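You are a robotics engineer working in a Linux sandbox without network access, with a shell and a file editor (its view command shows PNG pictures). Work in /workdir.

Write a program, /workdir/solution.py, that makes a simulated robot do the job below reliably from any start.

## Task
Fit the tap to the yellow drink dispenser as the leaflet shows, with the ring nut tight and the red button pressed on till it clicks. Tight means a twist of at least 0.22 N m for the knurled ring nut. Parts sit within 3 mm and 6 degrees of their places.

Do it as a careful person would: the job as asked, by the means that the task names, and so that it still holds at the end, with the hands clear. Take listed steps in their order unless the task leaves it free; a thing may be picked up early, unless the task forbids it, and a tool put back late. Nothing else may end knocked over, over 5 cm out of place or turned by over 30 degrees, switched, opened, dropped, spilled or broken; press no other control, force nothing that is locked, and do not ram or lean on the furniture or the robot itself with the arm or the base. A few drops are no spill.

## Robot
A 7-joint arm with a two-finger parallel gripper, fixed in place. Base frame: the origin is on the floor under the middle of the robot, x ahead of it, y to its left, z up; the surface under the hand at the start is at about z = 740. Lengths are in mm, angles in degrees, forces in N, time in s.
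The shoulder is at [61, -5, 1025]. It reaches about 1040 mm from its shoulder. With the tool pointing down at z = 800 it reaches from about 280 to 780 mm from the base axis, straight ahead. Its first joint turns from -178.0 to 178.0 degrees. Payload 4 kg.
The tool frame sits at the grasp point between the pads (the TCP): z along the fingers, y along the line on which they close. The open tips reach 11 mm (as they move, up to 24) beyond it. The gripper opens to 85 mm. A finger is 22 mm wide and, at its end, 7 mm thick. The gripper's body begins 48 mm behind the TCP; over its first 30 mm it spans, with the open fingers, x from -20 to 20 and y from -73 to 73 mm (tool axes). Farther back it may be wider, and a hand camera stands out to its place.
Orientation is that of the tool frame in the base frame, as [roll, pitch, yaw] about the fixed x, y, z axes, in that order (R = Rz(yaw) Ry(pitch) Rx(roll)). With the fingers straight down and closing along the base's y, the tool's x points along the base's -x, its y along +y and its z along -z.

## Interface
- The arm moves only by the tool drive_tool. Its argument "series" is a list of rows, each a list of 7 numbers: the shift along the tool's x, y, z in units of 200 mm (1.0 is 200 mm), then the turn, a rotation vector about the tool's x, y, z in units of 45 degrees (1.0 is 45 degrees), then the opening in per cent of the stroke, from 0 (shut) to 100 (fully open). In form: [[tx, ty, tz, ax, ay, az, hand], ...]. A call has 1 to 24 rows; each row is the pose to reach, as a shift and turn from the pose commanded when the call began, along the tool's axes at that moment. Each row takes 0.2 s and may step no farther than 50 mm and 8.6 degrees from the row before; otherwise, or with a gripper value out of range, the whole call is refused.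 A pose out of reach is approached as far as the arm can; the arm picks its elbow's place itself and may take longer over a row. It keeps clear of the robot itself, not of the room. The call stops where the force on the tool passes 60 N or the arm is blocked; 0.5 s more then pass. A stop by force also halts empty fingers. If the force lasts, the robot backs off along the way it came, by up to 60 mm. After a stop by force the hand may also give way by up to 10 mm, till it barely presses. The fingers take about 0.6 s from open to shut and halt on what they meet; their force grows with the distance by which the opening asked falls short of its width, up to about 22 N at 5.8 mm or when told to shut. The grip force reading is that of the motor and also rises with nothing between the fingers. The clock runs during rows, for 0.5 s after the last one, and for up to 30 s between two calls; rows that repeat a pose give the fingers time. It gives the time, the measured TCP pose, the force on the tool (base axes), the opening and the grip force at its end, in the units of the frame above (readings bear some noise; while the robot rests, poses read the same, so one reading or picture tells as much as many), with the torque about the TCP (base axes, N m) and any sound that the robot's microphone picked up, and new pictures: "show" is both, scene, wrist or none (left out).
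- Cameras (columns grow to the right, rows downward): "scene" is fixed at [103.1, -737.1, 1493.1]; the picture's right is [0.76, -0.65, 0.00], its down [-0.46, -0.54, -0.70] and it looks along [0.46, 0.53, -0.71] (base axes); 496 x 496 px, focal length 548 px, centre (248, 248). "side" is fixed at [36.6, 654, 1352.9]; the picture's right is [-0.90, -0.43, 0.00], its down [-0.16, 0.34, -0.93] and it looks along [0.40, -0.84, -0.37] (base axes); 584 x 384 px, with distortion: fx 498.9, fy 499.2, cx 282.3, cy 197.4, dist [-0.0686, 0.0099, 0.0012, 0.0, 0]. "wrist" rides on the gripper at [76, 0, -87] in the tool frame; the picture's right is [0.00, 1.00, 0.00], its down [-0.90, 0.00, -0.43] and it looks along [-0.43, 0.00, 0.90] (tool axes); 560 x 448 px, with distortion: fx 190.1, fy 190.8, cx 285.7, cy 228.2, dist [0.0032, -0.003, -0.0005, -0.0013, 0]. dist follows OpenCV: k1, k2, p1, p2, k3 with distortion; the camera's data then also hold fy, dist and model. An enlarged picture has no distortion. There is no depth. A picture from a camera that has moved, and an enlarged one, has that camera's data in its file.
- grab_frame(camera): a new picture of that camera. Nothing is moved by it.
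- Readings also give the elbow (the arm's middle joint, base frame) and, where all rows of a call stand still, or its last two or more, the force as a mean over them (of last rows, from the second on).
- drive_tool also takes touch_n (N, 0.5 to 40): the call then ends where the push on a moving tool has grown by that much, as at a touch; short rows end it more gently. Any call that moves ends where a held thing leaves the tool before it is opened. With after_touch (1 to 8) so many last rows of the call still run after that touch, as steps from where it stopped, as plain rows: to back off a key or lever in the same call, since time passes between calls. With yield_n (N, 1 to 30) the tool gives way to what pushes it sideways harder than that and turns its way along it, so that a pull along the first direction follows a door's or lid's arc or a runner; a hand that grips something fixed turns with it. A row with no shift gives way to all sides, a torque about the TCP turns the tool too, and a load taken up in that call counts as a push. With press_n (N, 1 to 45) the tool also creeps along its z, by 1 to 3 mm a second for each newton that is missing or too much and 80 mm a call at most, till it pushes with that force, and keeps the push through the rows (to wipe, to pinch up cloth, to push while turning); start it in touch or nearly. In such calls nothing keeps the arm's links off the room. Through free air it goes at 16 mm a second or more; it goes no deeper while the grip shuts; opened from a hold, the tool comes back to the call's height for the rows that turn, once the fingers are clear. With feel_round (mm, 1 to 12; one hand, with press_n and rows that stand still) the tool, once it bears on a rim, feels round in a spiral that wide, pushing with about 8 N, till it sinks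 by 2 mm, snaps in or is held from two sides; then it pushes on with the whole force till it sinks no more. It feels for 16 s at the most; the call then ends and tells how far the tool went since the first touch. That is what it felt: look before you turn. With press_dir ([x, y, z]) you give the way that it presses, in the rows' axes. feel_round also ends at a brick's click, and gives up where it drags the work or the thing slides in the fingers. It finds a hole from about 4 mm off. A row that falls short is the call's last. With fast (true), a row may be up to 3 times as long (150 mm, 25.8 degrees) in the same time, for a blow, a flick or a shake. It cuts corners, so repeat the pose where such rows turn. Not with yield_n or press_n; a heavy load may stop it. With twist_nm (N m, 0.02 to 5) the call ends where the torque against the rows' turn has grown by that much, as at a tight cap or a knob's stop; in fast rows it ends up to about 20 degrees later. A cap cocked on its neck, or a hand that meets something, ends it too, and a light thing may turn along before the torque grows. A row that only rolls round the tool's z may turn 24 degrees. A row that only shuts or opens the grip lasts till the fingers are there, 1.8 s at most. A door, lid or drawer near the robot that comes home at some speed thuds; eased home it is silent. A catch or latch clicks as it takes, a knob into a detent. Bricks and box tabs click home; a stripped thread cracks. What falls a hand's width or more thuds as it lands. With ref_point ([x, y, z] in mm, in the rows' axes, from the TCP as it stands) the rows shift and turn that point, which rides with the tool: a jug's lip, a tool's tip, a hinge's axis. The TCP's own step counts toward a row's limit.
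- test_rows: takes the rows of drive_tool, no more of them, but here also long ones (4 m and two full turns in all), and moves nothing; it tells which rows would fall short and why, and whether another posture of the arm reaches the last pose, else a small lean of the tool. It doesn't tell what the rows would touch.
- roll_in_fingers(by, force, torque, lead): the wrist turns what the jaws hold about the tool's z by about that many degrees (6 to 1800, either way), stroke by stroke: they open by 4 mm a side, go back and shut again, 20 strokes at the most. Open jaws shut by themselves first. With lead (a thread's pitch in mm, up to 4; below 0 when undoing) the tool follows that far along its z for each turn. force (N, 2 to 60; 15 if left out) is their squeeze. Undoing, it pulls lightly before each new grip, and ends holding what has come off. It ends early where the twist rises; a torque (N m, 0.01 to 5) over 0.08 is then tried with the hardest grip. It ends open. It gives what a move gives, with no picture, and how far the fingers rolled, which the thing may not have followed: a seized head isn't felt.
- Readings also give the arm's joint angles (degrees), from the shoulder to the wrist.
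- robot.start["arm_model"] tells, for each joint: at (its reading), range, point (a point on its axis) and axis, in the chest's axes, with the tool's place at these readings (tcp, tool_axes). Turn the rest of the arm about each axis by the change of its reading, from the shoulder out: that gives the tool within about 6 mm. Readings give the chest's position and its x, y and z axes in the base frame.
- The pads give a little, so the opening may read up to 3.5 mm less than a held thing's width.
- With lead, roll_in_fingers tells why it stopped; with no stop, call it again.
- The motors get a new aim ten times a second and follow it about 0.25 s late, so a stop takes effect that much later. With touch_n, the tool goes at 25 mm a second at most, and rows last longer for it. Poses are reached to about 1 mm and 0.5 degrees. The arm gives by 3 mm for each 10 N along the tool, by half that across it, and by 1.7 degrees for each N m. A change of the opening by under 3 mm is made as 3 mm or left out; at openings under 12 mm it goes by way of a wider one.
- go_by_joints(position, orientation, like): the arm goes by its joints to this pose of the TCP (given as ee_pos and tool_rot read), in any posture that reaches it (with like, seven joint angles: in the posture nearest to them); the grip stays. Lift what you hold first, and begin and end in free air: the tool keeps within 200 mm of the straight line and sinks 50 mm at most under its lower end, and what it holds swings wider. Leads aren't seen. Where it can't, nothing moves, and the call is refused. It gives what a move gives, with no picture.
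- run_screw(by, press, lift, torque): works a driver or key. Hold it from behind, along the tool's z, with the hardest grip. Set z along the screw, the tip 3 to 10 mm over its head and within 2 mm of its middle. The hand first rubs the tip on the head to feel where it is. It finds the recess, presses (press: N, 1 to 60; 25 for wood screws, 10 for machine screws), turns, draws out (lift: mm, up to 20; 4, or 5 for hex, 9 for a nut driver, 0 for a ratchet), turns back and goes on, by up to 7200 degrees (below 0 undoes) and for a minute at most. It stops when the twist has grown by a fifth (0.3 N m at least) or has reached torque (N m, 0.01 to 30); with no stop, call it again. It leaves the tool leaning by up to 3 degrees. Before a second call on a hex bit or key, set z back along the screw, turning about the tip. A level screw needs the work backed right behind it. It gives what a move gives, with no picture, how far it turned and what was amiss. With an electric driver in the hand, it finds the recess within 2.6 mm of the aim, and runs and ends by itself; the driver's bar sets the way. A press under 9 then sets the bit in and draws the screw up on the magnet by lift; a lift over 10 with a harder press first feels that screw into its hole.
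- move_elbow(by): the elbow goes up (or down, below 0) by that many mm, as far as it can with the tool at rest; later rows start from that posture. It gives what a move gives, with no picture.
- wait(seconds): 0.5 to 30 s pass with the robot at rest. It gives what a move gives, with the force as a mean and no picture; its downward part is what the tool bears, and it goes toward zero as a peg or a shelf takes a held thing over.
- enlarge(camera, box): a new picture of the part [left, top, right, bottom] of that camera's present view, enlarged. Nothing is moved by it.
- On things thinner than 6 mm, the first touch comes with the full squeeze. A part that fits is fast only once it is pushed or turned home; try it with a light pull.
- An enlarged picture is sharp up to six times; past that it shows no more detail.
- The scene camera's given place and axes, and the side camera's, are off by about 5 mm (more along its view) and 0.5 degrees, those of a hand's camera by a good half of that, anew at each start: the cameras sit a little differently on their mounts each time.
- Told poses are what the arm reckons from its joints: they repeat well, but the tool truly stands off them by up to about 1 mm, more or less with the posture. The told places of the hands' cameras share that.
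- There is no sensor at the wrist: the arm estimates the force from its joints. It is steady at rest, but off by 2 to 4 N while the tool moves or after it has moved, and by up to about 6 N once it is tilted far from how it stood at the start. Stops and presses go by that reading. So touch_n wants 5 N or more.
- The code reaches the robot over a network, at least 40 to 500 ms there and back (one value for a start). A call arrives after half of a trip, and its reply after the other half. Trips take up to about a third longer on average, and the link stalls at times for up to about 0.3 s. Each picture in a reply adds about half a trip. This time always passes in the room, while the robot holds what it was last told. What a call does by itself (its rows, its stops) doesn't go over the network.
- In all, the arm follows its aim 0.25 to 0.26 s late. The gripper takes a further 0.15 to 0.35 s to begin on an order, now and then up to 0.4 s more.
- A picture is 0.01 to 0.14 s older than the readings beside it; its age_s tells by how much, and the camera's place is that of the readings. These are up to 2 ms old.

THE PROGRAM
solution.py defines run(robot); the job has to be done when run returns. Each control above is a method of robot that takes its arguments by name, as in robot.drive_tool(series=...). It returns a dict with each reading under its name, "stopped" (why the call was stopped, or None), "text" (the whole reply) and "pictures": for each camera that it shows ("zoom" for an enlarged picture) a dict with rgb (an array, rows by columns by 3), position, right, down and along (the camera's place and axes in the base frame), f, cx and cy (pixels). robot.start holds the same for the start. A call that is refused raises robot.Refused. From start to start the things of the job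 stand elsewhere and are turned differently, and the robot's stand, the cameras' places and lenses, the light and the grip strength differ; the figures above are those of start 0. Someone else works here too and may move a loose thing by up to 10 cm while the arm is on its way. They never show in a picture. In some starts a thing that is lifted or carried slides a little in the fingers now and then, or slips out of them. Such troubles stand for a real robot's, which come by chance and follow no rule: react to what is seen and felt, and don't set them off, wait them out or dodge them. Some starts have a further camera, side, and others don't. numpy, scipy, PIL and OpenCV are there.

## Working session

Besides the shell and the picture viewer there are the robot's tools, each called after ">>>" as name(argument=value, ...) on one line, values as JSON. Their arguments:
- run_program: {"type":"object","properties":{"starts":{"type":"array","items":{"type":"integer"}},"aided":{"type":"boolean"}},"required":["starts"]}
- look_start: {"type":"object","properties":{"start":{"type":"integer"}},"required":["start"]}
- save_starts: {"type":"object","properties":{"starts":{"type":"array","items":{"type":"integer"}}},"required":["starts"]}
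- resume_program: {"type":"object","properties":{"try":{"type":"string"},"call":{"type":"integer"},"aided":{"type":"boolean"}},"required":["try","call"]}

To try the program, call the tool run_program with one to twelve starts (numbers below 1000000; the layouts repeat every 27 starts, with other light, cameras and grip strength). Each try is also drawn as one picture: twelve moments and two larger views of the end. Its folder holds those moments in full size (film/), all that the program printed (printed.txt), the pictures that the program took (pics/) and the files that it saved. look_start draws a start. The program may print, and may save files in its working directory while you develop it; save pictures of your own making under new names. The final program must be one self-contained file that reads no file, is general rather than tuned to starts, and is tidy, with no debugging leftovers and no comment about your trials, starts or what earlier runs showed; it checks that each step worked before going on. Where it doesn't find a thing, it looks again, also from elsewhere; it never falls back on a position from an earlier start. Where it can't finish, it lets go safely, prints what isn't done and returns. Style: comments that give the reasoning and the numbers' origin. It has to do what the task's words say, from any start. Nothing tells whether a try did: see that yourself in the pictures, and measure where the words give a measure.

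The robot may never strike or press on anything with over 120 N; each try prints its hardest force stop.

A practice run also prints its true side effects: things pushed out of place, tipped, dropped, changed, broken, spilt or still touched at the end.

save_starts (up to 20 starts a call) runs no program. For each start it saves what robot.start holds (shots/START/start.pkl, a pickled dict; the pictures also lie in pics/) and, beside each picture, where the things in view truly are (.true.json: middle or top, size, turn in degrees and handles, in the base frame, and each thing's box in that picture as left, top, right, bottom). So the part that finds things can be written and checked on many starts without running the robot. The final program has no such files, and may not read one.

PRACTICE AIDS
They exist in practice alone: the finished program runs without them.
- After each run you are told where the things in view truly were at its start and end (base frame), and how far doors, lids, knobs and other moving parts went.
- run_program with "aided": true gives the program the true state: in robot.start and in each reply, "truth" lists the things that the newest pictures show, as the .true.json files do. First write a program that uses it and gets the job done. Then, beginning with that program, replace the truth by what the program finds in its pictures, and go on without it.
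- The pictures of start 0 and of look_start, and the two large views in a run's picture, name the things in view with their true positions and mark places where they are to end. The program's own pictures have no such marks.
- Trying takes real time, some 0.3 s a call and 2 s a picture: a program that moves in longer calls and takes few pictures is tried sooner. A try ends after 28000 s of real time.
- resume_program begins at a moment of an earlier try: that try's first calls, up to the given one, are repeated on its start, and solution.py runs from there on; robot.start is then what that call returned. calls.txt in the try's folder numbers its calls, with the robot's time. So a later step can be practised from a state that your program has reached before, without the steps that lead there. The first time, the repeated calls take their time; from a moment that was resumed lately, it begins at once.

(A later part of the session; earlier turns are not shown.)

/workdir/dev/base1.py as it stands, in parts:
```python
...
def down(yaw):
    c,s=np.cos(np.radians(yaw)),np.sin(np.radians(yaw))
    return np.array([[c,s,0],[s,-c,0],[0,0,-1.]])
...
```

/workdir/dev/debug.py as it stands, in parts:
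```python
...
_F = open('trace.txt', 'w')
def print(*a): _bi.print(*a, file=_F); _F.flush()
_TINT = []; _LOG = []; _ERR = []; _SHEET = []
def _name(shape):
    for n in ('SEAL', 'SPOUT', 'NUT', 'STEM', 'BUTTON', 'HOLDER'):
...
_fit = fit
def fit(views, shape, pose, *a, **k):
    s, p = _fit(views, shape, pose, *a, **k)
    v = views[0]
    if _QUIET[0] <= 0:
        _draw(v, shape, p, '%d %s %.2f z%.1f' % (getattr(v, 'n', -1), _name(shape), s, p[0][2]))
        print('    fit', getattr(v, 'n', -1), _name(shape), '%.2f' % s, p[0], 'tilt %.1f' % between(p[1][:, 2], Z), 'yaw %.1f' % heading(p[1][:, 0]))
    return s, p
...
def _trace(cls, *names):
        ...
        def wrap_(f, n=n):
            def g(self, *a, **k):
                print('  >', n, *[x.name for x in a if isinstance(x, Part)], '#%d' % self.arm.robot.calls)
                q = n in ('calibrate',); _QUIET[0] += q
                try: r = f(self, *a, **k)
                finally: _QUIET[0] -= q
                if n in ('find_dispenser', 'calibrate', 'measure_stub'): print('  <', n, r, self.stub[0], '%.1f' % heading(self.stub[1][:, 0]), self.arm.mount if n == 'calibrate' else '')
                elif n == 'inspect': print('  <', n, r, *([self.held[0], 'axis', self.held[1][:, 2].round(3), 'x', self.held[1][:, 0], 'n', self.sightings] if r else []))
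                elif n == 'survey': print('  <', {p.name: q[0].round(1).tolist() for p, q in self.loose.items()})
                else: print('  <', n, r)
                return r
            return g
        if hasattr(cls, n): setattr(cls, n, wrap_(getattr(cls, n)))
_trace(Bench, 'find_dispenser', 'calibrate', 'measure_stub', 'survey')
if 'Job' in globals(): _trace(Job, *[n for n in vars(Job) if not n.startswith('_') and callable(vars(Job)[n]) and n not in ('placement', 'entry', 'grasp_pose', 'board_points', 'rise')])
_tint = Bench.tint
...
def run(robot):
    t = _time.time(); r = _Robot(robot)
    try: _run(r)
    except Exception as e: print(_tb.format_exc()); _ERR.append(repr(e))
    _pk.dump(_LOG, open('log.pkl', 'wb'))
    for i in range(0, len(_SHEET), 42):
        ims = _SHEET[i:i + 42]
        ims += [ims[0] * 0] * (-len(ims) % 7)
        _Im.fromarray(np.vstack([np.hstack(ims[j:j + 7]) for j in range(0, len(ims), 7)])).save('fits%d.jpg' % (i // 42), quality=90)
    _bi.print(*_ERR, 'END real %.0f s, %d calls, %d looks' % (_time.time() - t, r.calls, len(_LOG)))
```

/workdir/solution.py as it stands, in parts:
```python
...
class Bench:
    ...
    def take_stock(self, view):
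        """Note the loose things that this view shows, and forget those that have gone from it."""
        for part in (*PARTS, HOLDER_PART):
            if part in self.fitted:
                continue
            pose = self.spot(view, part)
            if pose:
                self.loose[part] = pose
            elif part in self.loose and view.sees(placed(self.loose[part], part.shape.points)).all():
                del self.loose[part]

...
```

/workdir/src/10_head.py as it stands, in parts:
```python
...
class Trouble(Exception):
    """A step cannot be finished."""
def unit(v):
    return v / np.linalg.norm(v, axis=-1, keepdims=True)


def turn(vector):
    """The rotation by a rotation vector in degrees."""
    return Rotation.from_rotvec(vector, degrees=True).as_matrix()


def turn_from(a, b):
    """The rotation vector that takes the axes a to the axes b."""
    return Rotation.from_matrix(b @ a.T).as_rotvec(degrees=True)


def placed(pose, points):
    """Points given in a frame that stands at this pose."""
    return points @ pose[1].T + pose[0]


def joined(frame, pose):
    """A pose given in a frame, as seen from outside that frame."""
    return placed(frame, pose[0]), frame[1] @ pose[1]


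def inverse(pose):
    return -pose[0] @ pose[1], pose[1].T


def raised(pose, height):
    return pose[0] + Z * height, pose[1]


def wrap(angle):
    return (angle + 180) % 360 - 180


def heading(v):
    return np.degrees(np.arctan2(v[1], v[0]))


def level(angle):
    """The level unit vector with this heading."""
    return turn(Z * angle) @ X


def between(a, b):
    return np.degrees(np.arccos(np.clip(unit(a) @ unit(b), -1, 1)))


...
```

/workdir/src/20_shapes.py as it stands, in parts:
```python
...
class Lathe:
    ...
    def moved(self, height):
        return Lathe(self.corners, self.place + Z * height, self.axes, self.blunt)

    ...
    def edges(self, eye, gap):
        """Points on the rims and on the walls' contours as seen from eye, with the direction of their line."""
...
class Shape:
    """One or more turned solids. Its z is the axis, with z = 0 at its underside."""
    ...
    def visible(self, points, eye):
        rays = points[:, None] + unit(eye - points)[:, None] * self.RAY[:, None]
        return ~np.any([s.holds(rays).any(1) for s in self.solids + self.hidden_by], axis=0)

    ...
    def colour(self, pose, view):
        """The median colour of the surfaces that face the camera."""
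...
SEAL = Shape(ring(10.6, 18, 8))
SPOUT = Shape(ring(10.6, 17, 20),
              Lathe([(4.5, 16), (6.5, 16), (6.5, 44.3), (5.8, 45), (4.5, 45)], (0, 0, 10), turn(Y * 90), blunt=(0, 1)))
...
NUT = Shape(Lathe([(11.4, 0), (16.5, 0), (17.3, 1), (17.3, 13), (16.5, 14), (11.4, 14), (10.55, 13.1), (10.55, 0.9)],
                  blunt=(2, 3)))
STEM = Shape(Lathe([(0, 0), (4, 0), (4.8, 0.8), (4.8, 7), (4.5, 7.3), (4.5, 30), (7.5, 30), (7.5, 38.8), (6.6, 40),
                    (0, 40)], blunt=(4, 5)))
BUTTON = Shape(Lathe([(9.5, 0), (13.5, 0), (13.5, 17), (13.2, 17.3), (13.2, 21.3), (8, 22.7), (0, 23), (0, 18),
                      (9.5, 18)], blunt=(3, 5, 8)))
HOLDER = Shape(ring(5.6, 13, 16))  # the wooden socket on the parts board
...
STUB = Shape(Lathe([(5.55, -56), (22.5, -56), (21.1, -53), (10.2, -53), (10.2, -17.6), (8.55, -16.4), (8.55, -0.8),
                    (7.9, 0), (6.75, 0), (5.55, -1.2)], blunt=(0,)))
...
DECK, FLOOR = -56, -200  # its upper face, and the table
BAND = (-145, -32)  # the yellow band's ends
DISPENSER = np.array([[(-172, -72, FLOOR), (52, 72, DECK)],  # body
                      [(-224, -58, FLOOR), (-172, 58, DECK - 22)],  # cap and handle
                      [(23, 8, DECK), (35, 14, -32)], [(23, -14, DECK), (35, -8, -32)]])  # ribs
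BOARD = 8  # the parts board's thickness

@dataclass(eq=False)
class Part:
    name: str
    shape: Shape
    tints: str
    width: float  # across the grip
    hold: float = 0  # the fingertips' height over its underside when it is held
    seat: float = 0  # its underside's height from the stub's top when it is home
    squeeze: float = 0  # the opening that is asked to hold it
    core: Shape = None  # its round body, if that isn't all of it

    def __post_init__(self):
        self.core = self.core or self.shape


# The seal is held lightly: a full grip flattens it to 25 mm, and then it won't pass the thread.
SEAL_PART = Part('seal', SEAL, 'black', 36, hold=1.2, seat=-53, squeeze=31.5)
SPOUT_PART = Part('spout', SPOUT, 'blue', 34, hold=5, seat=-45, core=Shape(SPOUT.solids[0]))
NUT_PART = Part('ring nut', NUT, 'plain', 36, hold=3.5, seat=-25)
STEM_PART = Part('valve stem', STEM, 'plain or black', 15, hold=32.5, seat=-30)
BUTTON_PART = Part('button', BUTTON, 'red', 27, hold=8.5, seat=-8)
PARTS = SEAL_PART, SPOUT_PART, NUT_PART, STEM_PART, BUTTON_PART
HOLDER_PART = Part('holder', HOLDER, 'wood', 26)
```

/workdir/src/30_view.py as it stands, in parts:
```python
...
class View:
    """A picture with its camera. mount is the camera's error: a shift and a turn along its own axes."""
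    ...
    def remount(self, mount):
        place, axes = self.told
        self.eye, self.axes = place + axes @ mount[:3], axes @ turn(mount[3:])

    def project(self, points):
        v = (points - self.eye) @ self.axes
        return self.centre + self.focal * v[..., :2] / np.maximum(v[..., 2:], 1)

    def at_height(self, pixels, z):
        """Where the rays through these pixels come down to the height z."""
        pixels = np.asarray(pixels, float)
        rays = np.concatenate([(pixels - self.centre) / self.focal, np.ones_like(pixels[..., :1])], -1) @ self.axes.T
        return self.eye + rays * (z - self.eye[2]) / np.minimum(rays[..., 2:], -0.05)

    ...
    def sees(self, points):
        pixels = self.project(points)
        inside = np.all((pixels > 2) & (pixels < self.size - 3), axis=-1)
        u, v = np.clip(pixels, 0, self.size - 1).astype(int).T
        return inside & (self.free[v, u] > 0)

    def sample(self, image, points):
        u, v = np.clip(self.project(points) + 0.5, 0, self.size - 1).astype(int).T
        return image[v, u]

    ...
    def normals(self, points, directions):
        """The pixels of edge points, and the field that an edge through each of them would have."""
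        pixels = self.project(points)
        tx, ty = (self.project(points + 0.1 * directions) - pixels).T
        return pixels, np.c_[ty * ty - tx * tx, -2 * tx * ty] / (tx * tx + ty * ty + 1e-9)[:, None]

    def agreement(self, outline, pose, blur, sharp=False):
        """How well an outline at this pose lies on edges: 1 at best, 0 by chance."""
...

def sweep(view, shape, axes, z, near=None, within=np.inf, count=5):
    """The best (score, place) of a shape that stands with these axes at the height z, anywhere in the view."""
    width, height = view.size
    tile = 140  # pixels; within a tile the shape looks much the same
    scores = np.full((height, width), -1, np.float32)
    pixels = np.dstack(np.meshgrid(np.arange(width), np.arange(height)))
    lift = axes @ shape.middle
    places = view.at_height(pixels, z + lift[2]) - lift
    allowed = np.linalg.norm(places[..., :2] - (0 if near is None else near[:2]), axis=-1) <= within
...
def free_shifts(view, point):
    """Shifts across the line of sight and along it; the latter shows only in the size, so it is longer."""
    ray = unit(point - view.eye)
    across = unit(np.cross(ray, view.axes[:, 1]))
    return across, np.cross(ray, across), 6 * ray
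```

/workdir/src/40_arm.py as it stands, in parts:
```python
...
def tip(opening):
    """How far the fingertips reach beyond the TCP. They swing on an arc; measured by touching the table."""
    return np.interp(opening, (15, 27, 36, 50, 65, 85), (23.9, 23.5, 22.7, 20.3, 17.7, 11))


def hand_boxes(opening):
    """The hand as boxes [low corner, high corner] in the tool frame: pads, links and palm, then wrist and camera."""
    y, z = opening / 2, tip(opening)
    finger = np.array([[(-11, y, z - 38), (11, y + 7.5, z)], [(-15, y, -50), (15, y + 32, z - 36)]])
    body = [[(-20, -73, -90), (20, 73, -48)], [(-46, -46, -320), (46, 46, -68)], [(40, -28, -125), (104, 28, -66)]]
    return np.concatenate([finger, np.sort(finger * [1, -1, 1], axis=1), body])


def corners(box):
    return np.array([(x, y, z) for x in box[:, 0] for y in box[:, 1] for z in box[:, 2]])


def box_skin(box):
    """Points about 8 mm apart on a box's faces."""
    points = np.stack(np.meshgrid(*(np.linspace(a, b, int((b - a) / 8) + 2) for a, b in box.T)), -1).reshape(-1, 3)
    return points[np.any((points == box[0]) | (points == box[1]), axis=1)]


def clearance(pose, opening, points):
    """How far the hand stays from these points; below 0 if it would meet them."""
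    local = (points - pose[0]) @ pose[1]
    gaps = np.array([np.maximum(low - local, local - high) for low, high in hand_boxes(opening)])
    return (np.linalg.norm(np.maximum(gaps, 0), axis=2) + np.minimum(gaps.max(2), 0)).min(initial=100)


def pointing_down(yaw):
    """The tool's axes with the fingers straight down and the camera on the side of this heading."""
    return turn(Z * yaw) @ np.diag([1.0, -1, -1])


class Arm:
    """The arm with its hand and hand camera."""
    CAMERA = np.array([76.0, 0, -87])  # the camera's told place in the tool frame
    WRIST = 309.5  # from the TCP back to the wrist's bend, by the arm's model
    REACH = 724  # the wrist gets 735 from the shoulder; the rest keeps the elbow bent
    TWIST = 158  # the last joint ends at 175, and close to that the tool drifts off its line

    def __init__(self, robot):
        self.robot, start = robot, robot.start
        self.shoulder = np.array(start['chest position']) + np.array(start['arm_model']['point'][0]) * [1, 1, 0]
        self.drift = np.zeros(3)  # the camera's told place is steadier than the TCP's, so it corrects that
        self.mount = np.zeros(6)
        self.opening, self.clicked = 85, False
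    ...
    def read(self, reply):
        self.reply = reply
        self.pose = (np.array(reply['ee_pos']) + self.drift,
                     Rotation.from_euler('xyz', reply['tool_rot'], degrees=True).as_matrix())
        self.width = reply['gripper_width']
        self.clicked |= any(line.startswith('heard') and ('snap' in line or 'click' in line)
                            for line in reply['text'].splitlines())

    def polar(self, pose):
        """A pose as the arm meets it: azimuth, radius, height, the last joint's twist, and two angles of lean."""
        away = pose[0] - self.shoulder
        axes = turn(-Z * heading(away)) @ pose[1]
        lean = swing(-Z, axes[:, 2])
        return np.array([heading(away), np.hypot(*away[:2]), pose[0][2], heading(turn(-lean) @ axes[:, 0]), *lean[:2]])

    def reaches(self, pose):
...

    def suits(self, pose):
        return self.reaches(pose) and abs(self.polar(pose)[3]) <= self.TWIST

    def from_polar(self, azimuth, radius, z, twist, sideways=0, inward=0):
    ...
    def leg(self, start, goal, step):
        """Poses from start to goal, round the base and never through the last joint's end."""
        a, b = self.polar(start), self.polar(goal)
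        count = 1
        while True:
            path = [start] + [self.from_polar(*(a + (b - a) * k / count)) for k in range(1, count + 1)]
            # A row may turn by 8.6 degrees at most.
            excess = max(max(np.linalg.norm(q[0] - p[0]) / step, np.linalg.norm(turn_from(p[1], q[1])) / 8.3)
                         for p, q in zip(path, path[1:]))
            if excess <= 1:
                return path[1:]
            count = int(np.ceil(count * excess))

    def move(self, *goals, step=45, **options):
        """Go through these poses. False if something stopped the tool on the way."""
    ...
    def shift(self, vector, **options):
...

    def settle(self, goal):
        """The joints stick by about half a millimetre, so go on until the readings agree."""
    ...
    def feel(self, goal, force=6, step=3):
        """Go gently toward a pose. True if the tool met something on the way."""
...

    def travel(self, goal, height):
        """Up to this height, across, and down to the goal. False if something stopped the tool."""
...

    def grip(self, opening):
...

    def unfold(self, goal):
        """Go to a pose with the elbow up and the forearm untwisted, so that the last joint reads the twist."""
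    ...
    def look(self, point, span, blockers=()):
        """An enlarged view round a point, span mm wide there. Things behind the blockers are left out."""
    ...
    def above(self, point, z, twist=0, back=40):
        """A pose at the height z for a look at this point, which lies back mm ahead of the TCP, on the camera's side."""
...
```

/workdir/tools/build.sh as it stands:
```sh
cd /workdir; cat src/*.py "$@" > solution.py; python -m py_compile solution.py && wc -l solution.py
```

```bash
cd /workdir && cp -r src src_v1 && python - <<'EOF'
import re
def sub(f, old, new):
    s = open(f).read()
    assert s.count(old) == 1, (f, old[:60], s.count(old))
    open(f, 'w').write(s.replace(old, new))

# ---- shapes
s = open('src/20_shapes.py').read()
s = s[:s.index('@dataclass(eq=False)')] + '''@dataclass(eq=False)
class Part:
    name: str
    shape: Shape
    tints: str
    width: float  # across the grip
    band: tuple = (0, 0)  # the heights, over its underside, between which the pads can bear on it
    hold: float = 0  # how far the fingertips must stay over its underside for it to be fitted
    seat: float = 0  # its underside's height from the stub's top when it is home
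    entry: float = 0  # the same when it first meets the stub, or the stem's head
    squeeze: float = 0  # the opening that is asked to hold it
    reversible: bool = False  # whether it is the same either way up
    core: Shape = None  # its round body, if that isn't all of it

    def __post_init__(self):
        self.core = self.core or self.shape

    def foot(self, pose):
        """The height of its lowest point."""
        return placed(pose, self.shape.points)[:, 2].min()

    def middle(self, pose):
        return placed(pose, self.core.middle)


# The seal is held lightly: a full grip flattens it to 25 mm, and then it won't pass the thread.
SEAL_PART = Part('seal', SEAL, 'black', 36, (1.8, 6.2), hold=1.2, seat=-53, squeeze=31.5, reversible=True)
SPOUT_PART = Part('spout', SPOUT, 'blue', 34, (3, 17), hold=5, seat=-45, reversible=True, core=Shape(SPOUT.solids[0]))
NUT_PART = Part('ring nut', NUT, 'plain', 36, (2, 12), hold=3.5, seat=-25, reversible=True)
STEM_PART = Part('valve stem', STEM, 'plain or black', 15, (31, 38), hold=32.5, seat=-30)
BUTTON_PART = Part('button', BUTTON, 'red', 27, (2, 16), hold=8.5, seat=-8, entry=10)
PARTS = SEAL_PART, SPOUT_PART, NUT_PART, STEM_PART, BUTTON_PART
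HOLDER_PART = Part('holder', HOLDER, 'wood', 26)


'''
open('src/20_shapes.py', 'w').write(s)

# ---- sweep
s = open('src/30_view.py').read()
a, b = s.index('def sweep('), s.index('def fit(')
s = s[:a] + '''def sweep(view, shape, axes, z, near=None, within=np.inf, count=1, blur=0.3):
    """The best (score, pose) of a shape with these axes and its origin at the height z, anywhere in the view."""
    width, height = view.size
    # Within a tile the changing line of sight shifts the shape's top and foot by 1 mm at most.
    tile = int(np.clip(4 * view.focal[0] / np.ptp(shape.points @ axes[2]), 60, 140))
    scores = np.full((height, width), -1, np.float32)
    lift = axes @ shape.middle
    places = view.at_height(np.dstack(np.meshgrid(np.arange(width), np.arange(height))), z + lift[2]) - lift
    allowed = np.linalg.norm(places[..., :2] - (0 if near is None else near[:2]), axis=-1) <= within
    field = view.field(max(0.7, blur * view.scale(places[height // 2, width // 2])))
    field = np.pad(field * view.free[..., None], ((height, height), (height, height), (0, 0)))
    for top in range(0, height, tile):
        for left in range(0, width, tile):
            rows, columns = np.nonzero(allowed[top:top + tile, left:left + tile])
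            if not len(rows):
                continue
            low = np.array([left + columns.min(), top + rows.min()])
            high = np.array([left + columns.max(), top + rows.max()]) + 1
            middle = (low + high) // 2
            place = places[middle[1], middle[0]]
            eye = np.linalg.solve(axes, view.eye - place)
            points, directions = (np.vstack(p) for p in zip(*(s.edges(eye, 1.5) for s in shape.solids)))
            keep = shape.visible(points, eye)
            at, wanted = view.normals(points[keep] @ axes.T + place, directions[keep] @ axes.T)
            at = np.round(at - middle).astype(int)
            reach = np.abs(at).max(initial=0)
            if view.scale(place) < 0.5 or not 0 < reach <= height:
                continue
            kernel = np.zeros((2 * reach + 1, 2 * reach + 1, 2), np.float32)
            np.add.at(kernel, (at[:, 1] + reach, at[:, 0] + reach), wanted / len(at))
            (u0, v0), (u1, v1) = low + height - reach, high + height + reach
            scores[low[1]:high[1], low[0]:high[0]] = cv2.matchTemplate(field[v0:v1, u0:u1], kernel, cv2.TM_CCORR)
    scores[~allowed] = -1
    peaks = np.argwhere((scores == maximum_filter(scores, 15)) & (scores > 0))
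    peaks = sorted(peaks, key=lambda p: -scores[p[0], p[1]])[:count]
    return [(float(scores[v, u]), (places[v, u], axes)) for v, u in peaks]


def best_of(found):
    """The best of several (score, pose)."""
    return max(found, key=lambda f: f[0], default=(0, None))


''' + s[b:]
open('src/30_view.py', 'w').write(s)

# ---- arm
f = 'src/40_arm.py'
sub(f, '''    WRIST = 309.5  # from the TCP back to the wrist's bend, by the arm's model
''', '''    UPPER, FORE, WRIST = 420.8, 314.5, 309.5  # from shoulder to elbow, to wrist, to TCP, by the arm's model
''')
sub(f, '''        return self.reaches(pose) and abs(self.polar(pose)[3]) <= self.TWIST
''', '''        """Whether the arm can take this pose with its elbow up and every joint short of its end."""
        (x, _, z), wrist = pose[1].T, pose[0] - self.WRIST * pose[1][:, 2] - self.shoulder
        distance = np.linalg.norm(wrist)
        if not 270 < distance <= self.REACH:  # the elbow is folded fully at 243
            return False
        side = unit(np.cross(Z, wrist))
        dip = np.arccos((distance ** 2 + self.FORE ** 2 - self.UPPER ** 2) / (2 * distance * self.FORE))
        forearm = turn(side * np.degrees(dip)) @ wrist
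        hinge = unit(np.cross(forearm, z))
        last = heading([x @ np.cross(z, hinge), x @ hinge])
        # The wrist bends by 117 degrees at most, and it has to bend downward, or the forearm would flip over.
        return between(forearm, z) <= 112 and hinge @ side > 0.1 and max(abs(last), abs(self.polar(pose)[3])) <= self.TWIST
''')
sub(f, '''        count = 1
        while True:
''', '''        count = 1
        while count < 300:
''')
sub(f, '''            count = int(np.ceil(count * excess))
''', '''            count = int(np.ceil(count * excess))
        raise Trouble('a place is out of reach')
''')
sub(f, '''        self.width = reply['gripper_width']
''', '''        self.width, self.grip_force = reply['gripper_width'], reply['grasp_force']
''')
EOF
cat > src/50_bench.py <<'EOF'
# ---------------------------------------------------------------------------------------------------- the bench

def yellowness(view):
    """About 0.42 on the dispenser's band, under 0.3 on wood and near 0.1 on white."""
    r, g, b = np.moveaxis(cv2.GaussianBlur(view.rgb, (0, 0), 1.2), 2, 0)
    return (g - b) / (r + 15) * (r > g)


def yellow_middle(view, z):
    """The middle of the yellow band, taken to be at the height z, or None."""
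    yellow = yellowness(view)
    points = view.at_height(np.argwhere(yellow > max(0.3, 0.75 * np.percentile(yellow, 99.7)))[:, ::-1], z)
    if len(points) < 100:
        return None
    # The leaflet's drawings are yellow too, but small.
    middle = np.median(points, axis=0)
    points = points[np.linalg.norm(points - middle, axis=1) < 140]
    return points.mean(0) if len(points) > 1500 * view.scale(middle) ** 2 else None


def band_side(view, top):
    """How much yellower the band is than the white round a stub at top, and the stub's pose that shows it."""
    band = np.array([(x, y, DECK) for x in range(BAND[0] + 5, BAND[1], 4) for y in (-52, -46, -40, 40, 46, 52)])
    white = np.array([(x, y, DECK) for x in range(BAND[1] + 2, 44, 4) for y in range(-52, 53, 8)])
    yellow = yellowness(view)
    poses = [(top, turn(Z * yaw)) for yaw in range(0, 360, 2)]
    return best_of([(view.sample(yellow, placed(p, band)).mean() - view.sample(yellow, placed(p, white)).mean(), p)
                    for p in poses])


class Bench:
    """What is known of the table: the dispenser, the parts on it, and the loose things."""

    def __init__(self, arm):
        self.arm = arm
        self.top = 740 - FLOOR  # the stub's height; a guess until it has been touched
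        self.stub = None  # the pose of its top, with x toward the ribs
        self.fitted = {}  # the height, from that top, of each part that is on
        self.loose = {}  # the pose of each loose thing
        self.upset = set()  # the parts that need not stand upright any more
        self.white = np.ones(3)  # what the hand camera makes of white

    @property
    def safe(self):
        """A height at which the hand passes over the tap with the stem, the longest part, hanging from it."""
        return self.top + 88

    # The dispenser

    def tap_solids(self):
        return [*STUB.solids, *(s.moved(height) for part, height in self.fitted.items() for s in part.shape.solids)]

    def tap_points(self):
        return placed(self.stub, Shape(*self.tap_solids()).points)

    def find_dispenser(self):
        """Find the yellow band, first with the scene camera and else from above, then the stub next to it."""
        arm = self.arm
        seen = yellow_middle(View(arm.robot.grab_frame(camera='scene')['pictures']['scene']), self.top - 80)
        spots = [arm.shoulder * [1, 1, 0] + 520 * level(azimuth) for azimuth in (-45, 0, 45, -90, 90)]
        tap = Shape(*(solid for solid in self.tap_solids() if solid is not None and solid.axes[2, 2] == 1))  # no nozzle
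        for spot in ([] if seen is None else [seen]) + spots:
            spot[2] = self.top + DECK
            arm.unfold(arm.above(spot, self.top + 180))
            band = yellow_middle(arm.look(spot, 900), spot[2])
            if band is None:
                continue
            arm.move(arm.above(band, self.top + 180))
            view = arm.look(band, 440)
            found = []
            for score, (place, _) in sweep(view, tap, np.eye(3), self.top, band, 160, count=8):
                contrast, pose = band_side(view, place)
                found.append((score + 2 * contrast, pose))
            for _, self.stub in sorted(found, key=lambda f: -f[0])[:2]:
                if self.measure_stub(arm.look(self.stub[0], 130), within=10):
                    return
        raise Trouble('the dispenser is not to be seen')

    def measure_stub(self, view, within=6):
        """Bring the stub's pose up to date from this view. False if it isn't near where it was."""
        tap = Shape(*self.tap_solids())
        # The fitted parts help to find the stub, but they have play on it, so the stub alone is measured.
        bare = tap if STEM_PART in self.fitted else Shape(tap.solids[0], hidden_by=tap.solids[1:])
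        score, pose = best_of([fit([view], bare, start, (X, Y), blurs=(0.3, 0.13))
                               for _, start in sweep(view, tap, self.stub[1], self.top, self.stub[0], within)])
        if score < 0.4:
            return False
        # The band's edge is square to the ribs and much longer than they are, so it tells the heading best.
        edge = np.array([(BAND[1], y, DECK) for y in np.arange(-46, 47)])
        edge = edge[view.sees(placed(pose, edge))]
        outline, blur = (edge, np.tile(Y, (len(edge), 1))), max(0.7, 0.4 * view.scale(pose[0]))
        turned = max([(pose[0], turn(Z * angle) @ pose[1]) for angle in np.arange(-25, 25, 0.25)],
                     key=lambda p: view.agreement(outline, p, blur, sharp=True))
        self.stub = turned if view.agreement(outline, turned, blur) > 0.4 else pose
        return True

    def stub_pixel(self, view, within, rough=False):
        """Where a view shows the bare stub's top, or None. If rough, its distance may be off by 10 mm."""
        place, axes = self.stub
        _, start = best_of([found for off in ((-7, 0, 7) if rough else (0,))
                            for found in sweep(view, STUB, axes, self.top + off, place, within)])
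        if not start:
            return None
        score, pose = fit([view], STUB, start, free_shifts(view, place) if rough else (X, Y), blurs=(0.3, 0.13))
        return view.project(pose[0]) if score > 0.35 else None

    def calibrate(self):
        """Find how the hand camera truly sits: from every side it must show the stub in one and the same place.

        False if it doesn't, as when the dispenser is moved meanwhile."""
        arm = self.arm
        azimuth = heading(self.stub[0] - arm.shoulder)
        arm.opening = 60
        arm.move((self.stub[0] + Z * 45, pointing_down(azimuth)))
        view = arm.look(self.stub[0] - Z * 15, 110)
        pixel = self.stub_pixel(view, 14, rough=True)
        if pixel is None:
            return False
        place = view.at_height(pixel, self.top)
        # Pictures can't tell a low camera from a high stub, so the shut fingers feel its height.
        arm.grip(0)
        touched = arm.feel((place + Z * 10, arm.aim[1]))
        top = arm.pose[0][2] - tip(0)
        arm.move((place + Z * 42, arm.aim[1]))
        arm.grip(60)
        if not touched:
            return False
        self.top = place[2] = top
        self.stub = place, self.stub[1]
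        views = []
        # Twist of the hand, and the stub's place from the TCP: where parts are held, where the stub is
        # measured later, and far off, which tells a turn of the camera from a shift.
        for twist, ahead, below in ((0, 0, 42), (120, 0, 42), (60, 62, 48), (0, 40, 170), (-60, 62, 48), (-120, 0, 42)):
            axes = pointing_down(azimuth + twist)
            arm.move((place - axes @ (ahead, 0, below), axes))
            views.append(arm.look(place - Z * 15, 90))
        for within in (14, 2, 1):
            sights = [(view, self.stub_pixel(view, within, rough=within > 2)) for view in views]
            sights = [sight for sight in sights if sight[1] is not None]
            if len(sights) < 4:
                return False

            def misses(unknowns):
                point = np.array([*unknowns[6:], top])
                for view in views:
                    view.remount(unknowns[:6])
                # Sights agree to about 0.15 mm; the mount is told to about 3 mm and 0.3 degrees.
                return np.concatenate([(view.project(point) - pixel) / view.scale(point) / 0.15 for view, pixel in sights]
                                      + [unknowns[:3] / 3, unknowns[3:6] / 0.3])

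            best = least_squares(misses, np.r_[arm.mount, self.stub[0][:2]], loss='soft_l1', f_scale=2).x
            worst = np.abs(misses(best)).max()
            self.stub = np.array([*best[6:], top]), self.stub[1]
        if len(sights) < 5 or worst > 6:
            return False
        arm.mount = best[:6]
        deck = np.array([(x, y, DECK) for x in range(-24, 40, 4) for y in (-36, -30, 30, 36)])
        colours = np.vstack([view.sample(view.rgb, placed(self.stub, deck)) for view in views])
        colours = colours[colours.max(1) <= min(245, np.median(colours.max(1)))]  # glare has no colour
        self.white = np.median(colours / colours[:, 1:2], axis=0) if len(colours) else self.white
        return self.measure_stub(arm.look(self.stub[0] - Z * 20, 130), within=2)

    # The loose things

    def obstacles(self, floor, but=None):
        """Points on all that is known to stand higher than floor."""
        points = np.vstack([placed(self.stub, box_skin(box)) for box in DISPENSER] + [self.tap_points()[::4]]
                           + [placed(pose, part.shape.points[::4]) for part, pose in self.loose.items() if part is not but])
        return points[points[:, 2] > floor]

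    def board_points(self, view, point):
        """Points on the wooden board near this point."""
        grid = np.array([(point[0] + x, point[1] + y, self.top + FLOOR + BOARD)
                         for x in range(-45, 46, 3) for y in range(-45, 46, 3)])
        grid = grid[view.sees(grid)]
        r, g, b = (view.sample(cv2.blur(view.rgb, (5, 5)), grid) / self.white).T
        return grid[(r > 1.3 * b) & (r < 1.6 * g)]

    def levels(self, point):
        """The heights of what a part near this point may rest on: the dispenser, or the table and the board."""
        return self.top + np.array([DECK] if point[2] > self.top + DECK - 30 else [FLOOR, FLOOR + BOARD])

    def look_down(self, point, span):
        """A view round a point, without what the dispenser and its tap hide there."""
        boxes = [box for box in DISPENSER if self.top + box[1, 2] > self.levels(point)[0] + 5]
        return self.arm.look(point, span, [placed(self.stub, corners(box)) for box in boxes] + [self.tap_points()])

    def tint(self, colour, view):
        """The name of a colour. The exposure changes from view to view, so darkness is judged within the view."""
        r, g, b = colour / self.white
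        if r > 1.6 * g:
            return 'red'
        if b > 1.45 * r:
            return 'blue'
        if g < 0.55 * np.median(view.rgb[..., 1][view.free > 0]):
            return 'black'
        return 'wood' if r > 1.25 * b else 'plain'

    def aim_nozzle(self, view, pose):
        """A spout's pose, turned about its axis till the nozzle is blue and the strips beside it are not.

        Edges alone would be misled by the stripe of glare along the nozzle."""
        def blueness(points):
            r, _, b = (view.sample(view.rgb, points) / self.white + 5).T
            return np.mean(np.where(view.sees(points), np.clip(np.log(b / r), 0, 0.5), 0.25))

        def match(turned):
            line = placed(turned, np.array([(x, 0, 10) for x in range(26, 44)]))
            aside = unit(np.cross(turned[1][:, 0], line[9] - view.eye))
            inside, outside = (np.vstack([line + aside * y, line - aside * y]) for y in (5, 8.5))
            return 2 * blueness(inside) - blueness(outside)

        return max([(pose[0], pose[1] @ turn(Z * spin)) for spin in range(0, 360, 2)], key=match)

    def candidates(self, view, part, tilts, levels, near, within):
        """Rough poses, the likeliest first, where a part with one of these tilts shows its outline and its colour."""
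        found = []
        for tilt in tilts:
            # Neighbouring attitudes are 12 degrees apart, which is 4 mm at a part's end; the blur bridges that.
            count = max(1, round(30 * np.sin(np.radians(tilt))))
            for yaw in np.arange(count) * 360 / count:
                axes = turn(Z * yaw) @ turn(Y * tilt)
                z = levels.mean() - (part.core.points @ axes[2]).min()
                around = None if near is None else near - axes @ part.core.middle
                found += sweep(view, part.core, axes, z, around, within, count=5, blur=0.8 if count > 1 else 0.4)
        # Seen from above, the holes of other parts pass for the colourless ones.
        others = [view.project(other.middle(pose)) for other, pose in self.loose.items()
                  if 'plain' in part.tints and other not in (part, STEM_PART, HOLDER_PART)]
        for score, pose in sorted(found, key=lambda f: -f[0])[:60]:
            pixel, scale = view.project(part.middle(pose)), view.scale(pose[0])
            if (score > 0.3 and all(np.linalg.norm(pixel - other) > 14 * scale for other in others)
                    and view.sees(placed(pose, part.core.points)).mean() > 0.75
                    and self.tint(part.core.colour(pose, view), view) in part.tints):
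                yield pose

    def spot_standing(self, view, part, levels, near, within):
        """The best (score, pose) of a part that stands upright at one of these levels."""
        found = []
        for pose in self.candidates(view, part, (0,), levels, near, within):
            pose, turns = (self.aim_nozzle(view, pose), [Z * 2]) if part is SPOUT_PART else (pose, [])
            ray = part.middle(pose) - view.eye
            found += [fit([view], part.shape, (pose[0] + ray * (z - pose[0][2]) / ray[2], pose[1]), (X, Y), turns)
                      for z in levels]
        return best_of(found)

    def spot_fallen(self, view, part, levels, near, within):
        """The best (score, pose) of a part that leans on something, lies on its side or is upside down."""
        found = []
        tilts = (20, 40, 90) if part.reversible else (20, 40, 87, 180)
        for start, _ in zip(self.candidates(view, part, tilts, levels, near, within), range(10)):
            turns = [start[1][:, 0] * 4, start[1][:, 1] * 4]
            score, pose = fit([view], part.core, start, free_shifts(view, start[0]), turns, blurs=(1.2, 0.6, 0.3, 0.13))
            axis = pose[1][:, 2] * (np.sign(pose[1][2, 2]) if part.reversible else 1)
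            axes = turn(Z * heading(axis)) @ turn(Y * between(axis, Z))  # with a level y
            pose = part.middle(pose) - axes @ part.core.middle, axes
            if part is SPOUT_PART:
                pose = self.aim_nozzle(view, pose)
            # Its size gives its distance only roughly, so if it is close to a level it is taken to rest there.
            over = min(part.foot(pose) - levels, key=abs)
            ray = part.middle(pose) - view.eye
            if -12 < over < 25:
                found.append((score, (pose[0] - ray * over / ray[2] * (over < 5), pose[1])))
        return best_of(found)

    def spot(self, view, part, point, within=np.inf):
        """The pose of a part in a view round this point, or None."""
        search = view, part, self.levels(point), point, within
        found = [self.spot_standing(*search)]
        if part in self.upset:
            score, pose = self.spot_fallen(*search)
            found.append((score - 0.05, pose))  # with more freedom anything fits a little better
        score, pose = best_of(found)
        # The grey stem scores as little as 0.54 on a grey table; chance gives about 0.35.
        return pose if score > 0.48 else None

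    def take_stock(self, view, point):
        """Note the loose things in a view round this point. One that isn't seen is still avoided where it was."""
        for part in (SPOUT_PART, BUTTON_PART, SEAL_PART, NUT_PART, HOLDER_PART, STEM_PART):
            if part in self.fitted:
                continue
            known = part.middle(self.loose[part]) if part in self.loose else None
            pose = self.spot(view, part, known, 15) if known is not None and view.sees(known[None])[0] else None
            pose = pose or self.spot(view, part, point)
            if pose:
                self.loose[part] = pose

    def look_over(self, point, aside=0):
        """A view round this point. It is aslant, since from straight above the lamp glares on the parts and the stem
        is a mere disc, and it is from the side away from the dispenser, which would hide things, or aside from that."""
        arm = self.arm
        away = wrap(heading(point - placed(self.stub, -85 * X)) - heading(point - arm.shoulder))
        arm.opening = 85
        arm.travel(arm.above(point, self.safe + 12, np.clip(away, -115, 115) + aside, back=-70), self.safe)
        return self.look_down(point, 340)

    def spots(self):
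        """Points whose views together cover the table within reach."""
        arm = self.arm
        azimuth = heading(self.stub[0] - arm.shoulder)
        return [arm.shoulder * [1, 1, 0] + radius * level(azimuth + np.degrees(along / radius)) + Z * (self.top + FLOOR)
                for radius in (450, 680) for along in range(-570, 571, 190)]

    def survey(self):
        """Look over the table, outward from what has been found, until every part has been seen."""
        spots = self.spots()
        while spots and any(part not in self.loose for part in PARTS):
            middle = np.mean([self.stub[0]] + [pose[0] for pose in self.loose.values()], axis=0)
            spot = spots.pop(np.argmin([np.linalg.norm(spot - middle) for spot in spots]))
            self.take_stock(self.look_over(spot), spot)

    def confirm(self, part):
        """See a part again from another side. A drawing on the leaflet, or a chance likeness, doesn't keep its place."""
        for aside in (35, -35, 0):
            point = part.middle(self.loose[part])
            view = self.look_over(point, aside)
            pose = self.spot(view, part, point, 15)
            if pose:
                self.loose[part] = pose
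                return True
            # It may have been moved, or knocked over.
            self.upset.add(part)
            self.loose[part] = self.spot(view, part, point) or self.loose[part]
        del self.loose[part]
        return False

    def search(self, part, near):
        """Make sure of a part's place. If it isn't where it was, look for it outward from this point."""
        if part in self.loose and self.confirm(part):
            return
        self.upset.add(part)
        spots = sorted(self.spots() + [placed(self.stub, np.array([-50, 0, DECK]))], key=lambda s: np.linalg.norm(s - near))
        for aside in (0, 40):
            for spot in spots:
                pose = self.spot(self.look_over(spot, aside), part, spot)
                if pose:
                    self.loose[part] = pose
                    if self.confirm(part):
                        return
        raise Trouble(f'the {part.name} is not to be seen')


EOF
sed -i 's/if solid is not None and solid.axes/if solid.axes/' src/50_bench.py
cat > src/60_job.py <<'EOF'
# ---------------------------------------------------------------------------------------------------- the job

class Job:
    HOVER = 55  # the fingertips stay this far over their goal for the last look; the stem stands 48 high at most
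    LEAN = 56  # the hand leans this far at most; its body then passes 20 mm over the table

    def __init__(self, robot):
        self.arm = Arm(robot)
        self.bench = Bench(self.arm)
        self.part = PARTS[0]  # the part whose turn it is
        self.held = None  # its pose in the tool frame, while it is in the fingers
        self.sightings = 0  # how many measurements that pose rests on
        self.last = None  # where it was last known to be
        self.grasps = []  # the grasps that have been tried on it
        self.vacated = []  # places where parts stood, and where one can be stood again

    def get_ready(self):
        for _ in range(5):
            self.bench.find_dispenser()
            if self.bench.calibrate():
                return self.bench.survey()
        raise Trouble('the stub cannot be measured')

    def rise(self, height=None):
        arm = self.arm
        height = height or self.bench.safe
        for _ in range(3):  # a part that drops out halts the move
            if arm.aim[0][2] > height - 1 or arm.shift(Z * (height - arm.aim[0][2])):
                break

    def lower(self, goal, short):
        """Go down gently till something bears the part. True if that is less than short over the goal."""
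        for force in (7, 10, 10):  # a ring that rubs on the thread stops the hand early, and so may a false reading
            self.arm.feel(raised(goal, -1.5), force)
            if self.arm.pose[0][2] < goal[0][2] + short:
                return True
        return False

    # Choosing how to hold a part

    def pads_on(self, pose, axes):
        """The pose of a tool with these axes that gets most of its pads on the part, or None if that is too little."""
        part, up = self.part, pose[1][:, 2]
        facing = -axes[:, 2] @ up
        height = np.mean(part.band) + facing * np.ptp(part.band) / 2
        point = pose[0] + up * height  # on the part's axis; it has to come well between the pads
        across = np.arange(-9, 9.1, 0.5)  # its distances from the middle of the pads, which are 22 mm wide

        def room(normal, clear):
            """How far the fingertips may pass that point before a corner is lower than it by clear."""
            return (clear - 11 * abs(axes[:, 0] @ normal) - across * (axes[:, 0] @ normal)) / -(axes[:, 2] @ normal)

        # They stay 1.2 mm over what the part rests on, and over what it will be stood on.
        depth = np.minimum(12, room(Z, point[2] - part.foot(pose) - 1.2 - (part.width / 2 + 13.5) * abs(axes[2, 1])))
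        if facing > 0.5:
            depth = np.minimum(depth, room(up, height - (part.hold if facing > 0.9 else 1.2)))
        merit = 1 / (1 / np.maximum(depth, 0.01) + 1 / (11 - np.abs(across)))
        k = np.argmax(merit)
        return (point - axes @ (across[k], 0, tip(part.width) - depth[k]), axes) if merit[k] > 1.4 else None

    def gap(self, pose, points, floor):
        """How far the open hand stays from these points, and its body, by 8 mm more, from the height floor."""
        opening = self.part.width + 12
        body = np.vstack([corners(box) for box in hand_boxes(opening)[4:]])
        return min(clearance(pose, opening, points), placed(pose, body)[:, 2].min() - floor - 8)

    def ranked_grasps(self, pose, points, pitches, present):
        """Grasps across the part's axis, pitched about the line on which the fingers close; the best comes first."""
        arm, part, options = self.arm, self.part, []
        for spin in np.arange(0, 360, 7.5):
            # The spout is taken across its nozzle; beyond 24 degrees from that a pad would meet it.
            askew = abs(wrap(2 * spin)) / 2 if part is SPOUT_PART else 0
            for pitch in pitches if askew < 24 else ():
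                axes = pose[1] @ pointing_down(spin) @ turn(Y * pitch)
                lean, roll = between(axes[:, 2], -Z), abs(between(axes[:, 1], Z) - 90)
                grasp = self.pads_on(pose, axes) if lean <= self.LEAN and roll < 25 else None
                if not grasp or not arm.suits(grasp) or not arm.reaches(raised(grasp, 20)):
                    continue
                gap = self.gap(grasp, points, part.foot(pose))
                # The leaflet stands beyond the parts, so the camera is best kept to one side.
                cost = max(lean, min(abs(pitch), 60)) + roll + askew / 4 + abs(abs(arm.polar(grasp)[3]) - 90) / 30
                # The present grasp is kept if it is nearly as good, and one that came to nothing is avoided.
                cost += sum(weight for other, weight in [(present, -6)] + [(g, 15) for g in self.grasps] if other
                            and np.linalg.norm(other[0] - grasp[0]) < 20 and np.linalg.norm(turn_from(other[1], axes)) < 4.5 + weight * (weight > 0))
                options += [(cost - 3 * min(gap, 10), grasp)] * bool(gap > 0.5)
        return [grasp for _, grasp in sorted(options, key=lambda option: option[0])]

    def choose_grasp(self, pose, board=(), present=None):
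        """The grasp that keeps best clear of the neighbours, or None. If the part can't be fitted from any, it is
        one from which it can be stood up, or else laid down where there is more room."""
        part = self.part
        points = np.vstack([self.bench.obstacles(0, but=part), *board])
        points = points[(points[:, 2] > part.foot(pose) + 2) & (np.linalg.norm((points - pose[0])[:, :2], axis=1) < 330)]
        for grasp in self.ranked_grasps(pose, points, range(-25, 26, 5), present):
            # With a margin, since it will sit a little differently in the fingers.
            if all(self.placement(joined(inverse(grasp), (pose[0], pose[1] @ turn(Z * off)))) for off in (-5, 5)):
                return grasp
        grasps = self.ranked_grasps(pose, points, range(-180, 180, 5), present)
        for tilt in self.rests():
            for grasp in grasps[:60]:
                if self.parking(joined(inverse(grasp), pose), tilt):
                    return grasp
        return None

    def rests(self):
        """The tilts at which the part can be set down, the most useful first."""
        return (0, 180, 90) if self.part.reversible else (0, 90, 180)

    def parking(self, held, tilt):
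        """The tool's pose that sets the part, held in this way, on a free place at this tilt, or None."""
        arm, part, options = self.arm, self.part, []
        pitch = heading([-held[1][2, 2], held[1][0, 2]])
        lean = min(wrap(pitch + tilt), wrap(pitch - tilt), key=abs)
        for place in self.vacated if abs(lean) <= self.LEAN + 5 else ():
            points = self.bench.obstacles(place[2] + 2, but=part)
            room = np.linalg.norm((points - place)[:, :2], axis=1).min() - np.abs(part.shape.points[:, :2]).max()
            for twist in range(-150, 151, 15):
                axes = pointing_down(heading(place - arm.shoulder) + twist) @ turn(Y * lean)
                pose = joined((np.zeros(3), axes), held)
                goal = place - np.array([*part.middle(pose)[:2], part.foot(pose)]), axes
                if arm.suits(goal) and arm.reaches(raised(goal, 20)):
                    gap = min(room, self.gap(goal, points, place[2]))
                    # Round the base the hand has most freedom to lean, for this move and for the next.
                    options += [(min(gap, 20) - abs(abs(twist) - 90) / 6 - arm.polar(goal)[1] / 20 + 100, goal)] * bool(gap > 2)
        return best_of(options)[1]

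    def placement(self, held, near=None):
        """The tool's pose that seats the part, held in this way, or None. Its twist is nearest to near, or else
        such that the part hangs over the dispenser while the hand stands off, and has not far to fall."""
        arm, part, (top, axes) = self.arm, self.part, self.bench.stub
        if between(held[1][:, 2], -Z) > 30:
            return None
        near = wrap(heading(axes[:, 0]) - heading(top - arm.shoulder)) if near is None else near
        ribs = np.vstack([placed((top, axes), box_skin(box)) for box in DISPENSER[2:]])
        # Only the spout has a way round.
        poses = [joined((top + Z * part.seat, turn(Z * spin) @ axes), inverse(held))
                 for spin in ([0] if part is SPOUT_PART else range(0, 360, 10))]
        for pose in sorted(poses, key=lambda p: abs(arm.polar(p)[3] - near)):
            if (arm.suits(pose) and arm.suits(raised(pose, part.entry - part.seat + 5))
                    and clearance(pose, part.width + 8, ribs) > 1):
                return pose
        return None

    # Taking a part and setting it down

    def hover(self, grasp):
        """Bring the open hand over a grasp. False if it meets something."""
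        arm, safe = self.arm, self.bench.safe
        goal = raised(grasp, self.HOVER)
        arm.opening = self.part.width + 12
        if np.linalg.norm(goal[0] - arm.aim[0]) > 12 or np.linalg.norm(turn_from(goal[1], arm.aim[1])) > 8:
            if not arm.travel(raised(goal, max(safe - goal[0][2], 0)), safe):
                return False
        return not arm.feel(goal, force=9, step=8) or not arm.feel(goal, force=9, step=4)

    def pick(self):
        """Find the loose part and take it. False if that has to be tried again."""
        bench, part = self.bench, self.part
        bench.search(part, self.last)
        pose = bench.loose[part]
        grasp = self.choose_grasp(pose)
        for _ in range(3):
            self.last = point = part.middle(pose)
            if not grasp:
                raise Trouble(f'the hand cannot get at the {part.name}')
            if not self.hover(grasp):
                self.grasps.append(grasp)
                self.rise()
                bench.find_dispenser()
                return False
            # Things may have been moved while the hand was on its way: look round, then closely at the part.
            around = bench.look_down(point, 260)
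            bench.take_stock(around, point, but=part)
            pose = bench.spot(bench.look_down(placed(pose, part.shape.middle), 100), part, point, 15)
            if not pose:
                self.grasps.append(grasp)
                return False
            bench.loose[part] = pose
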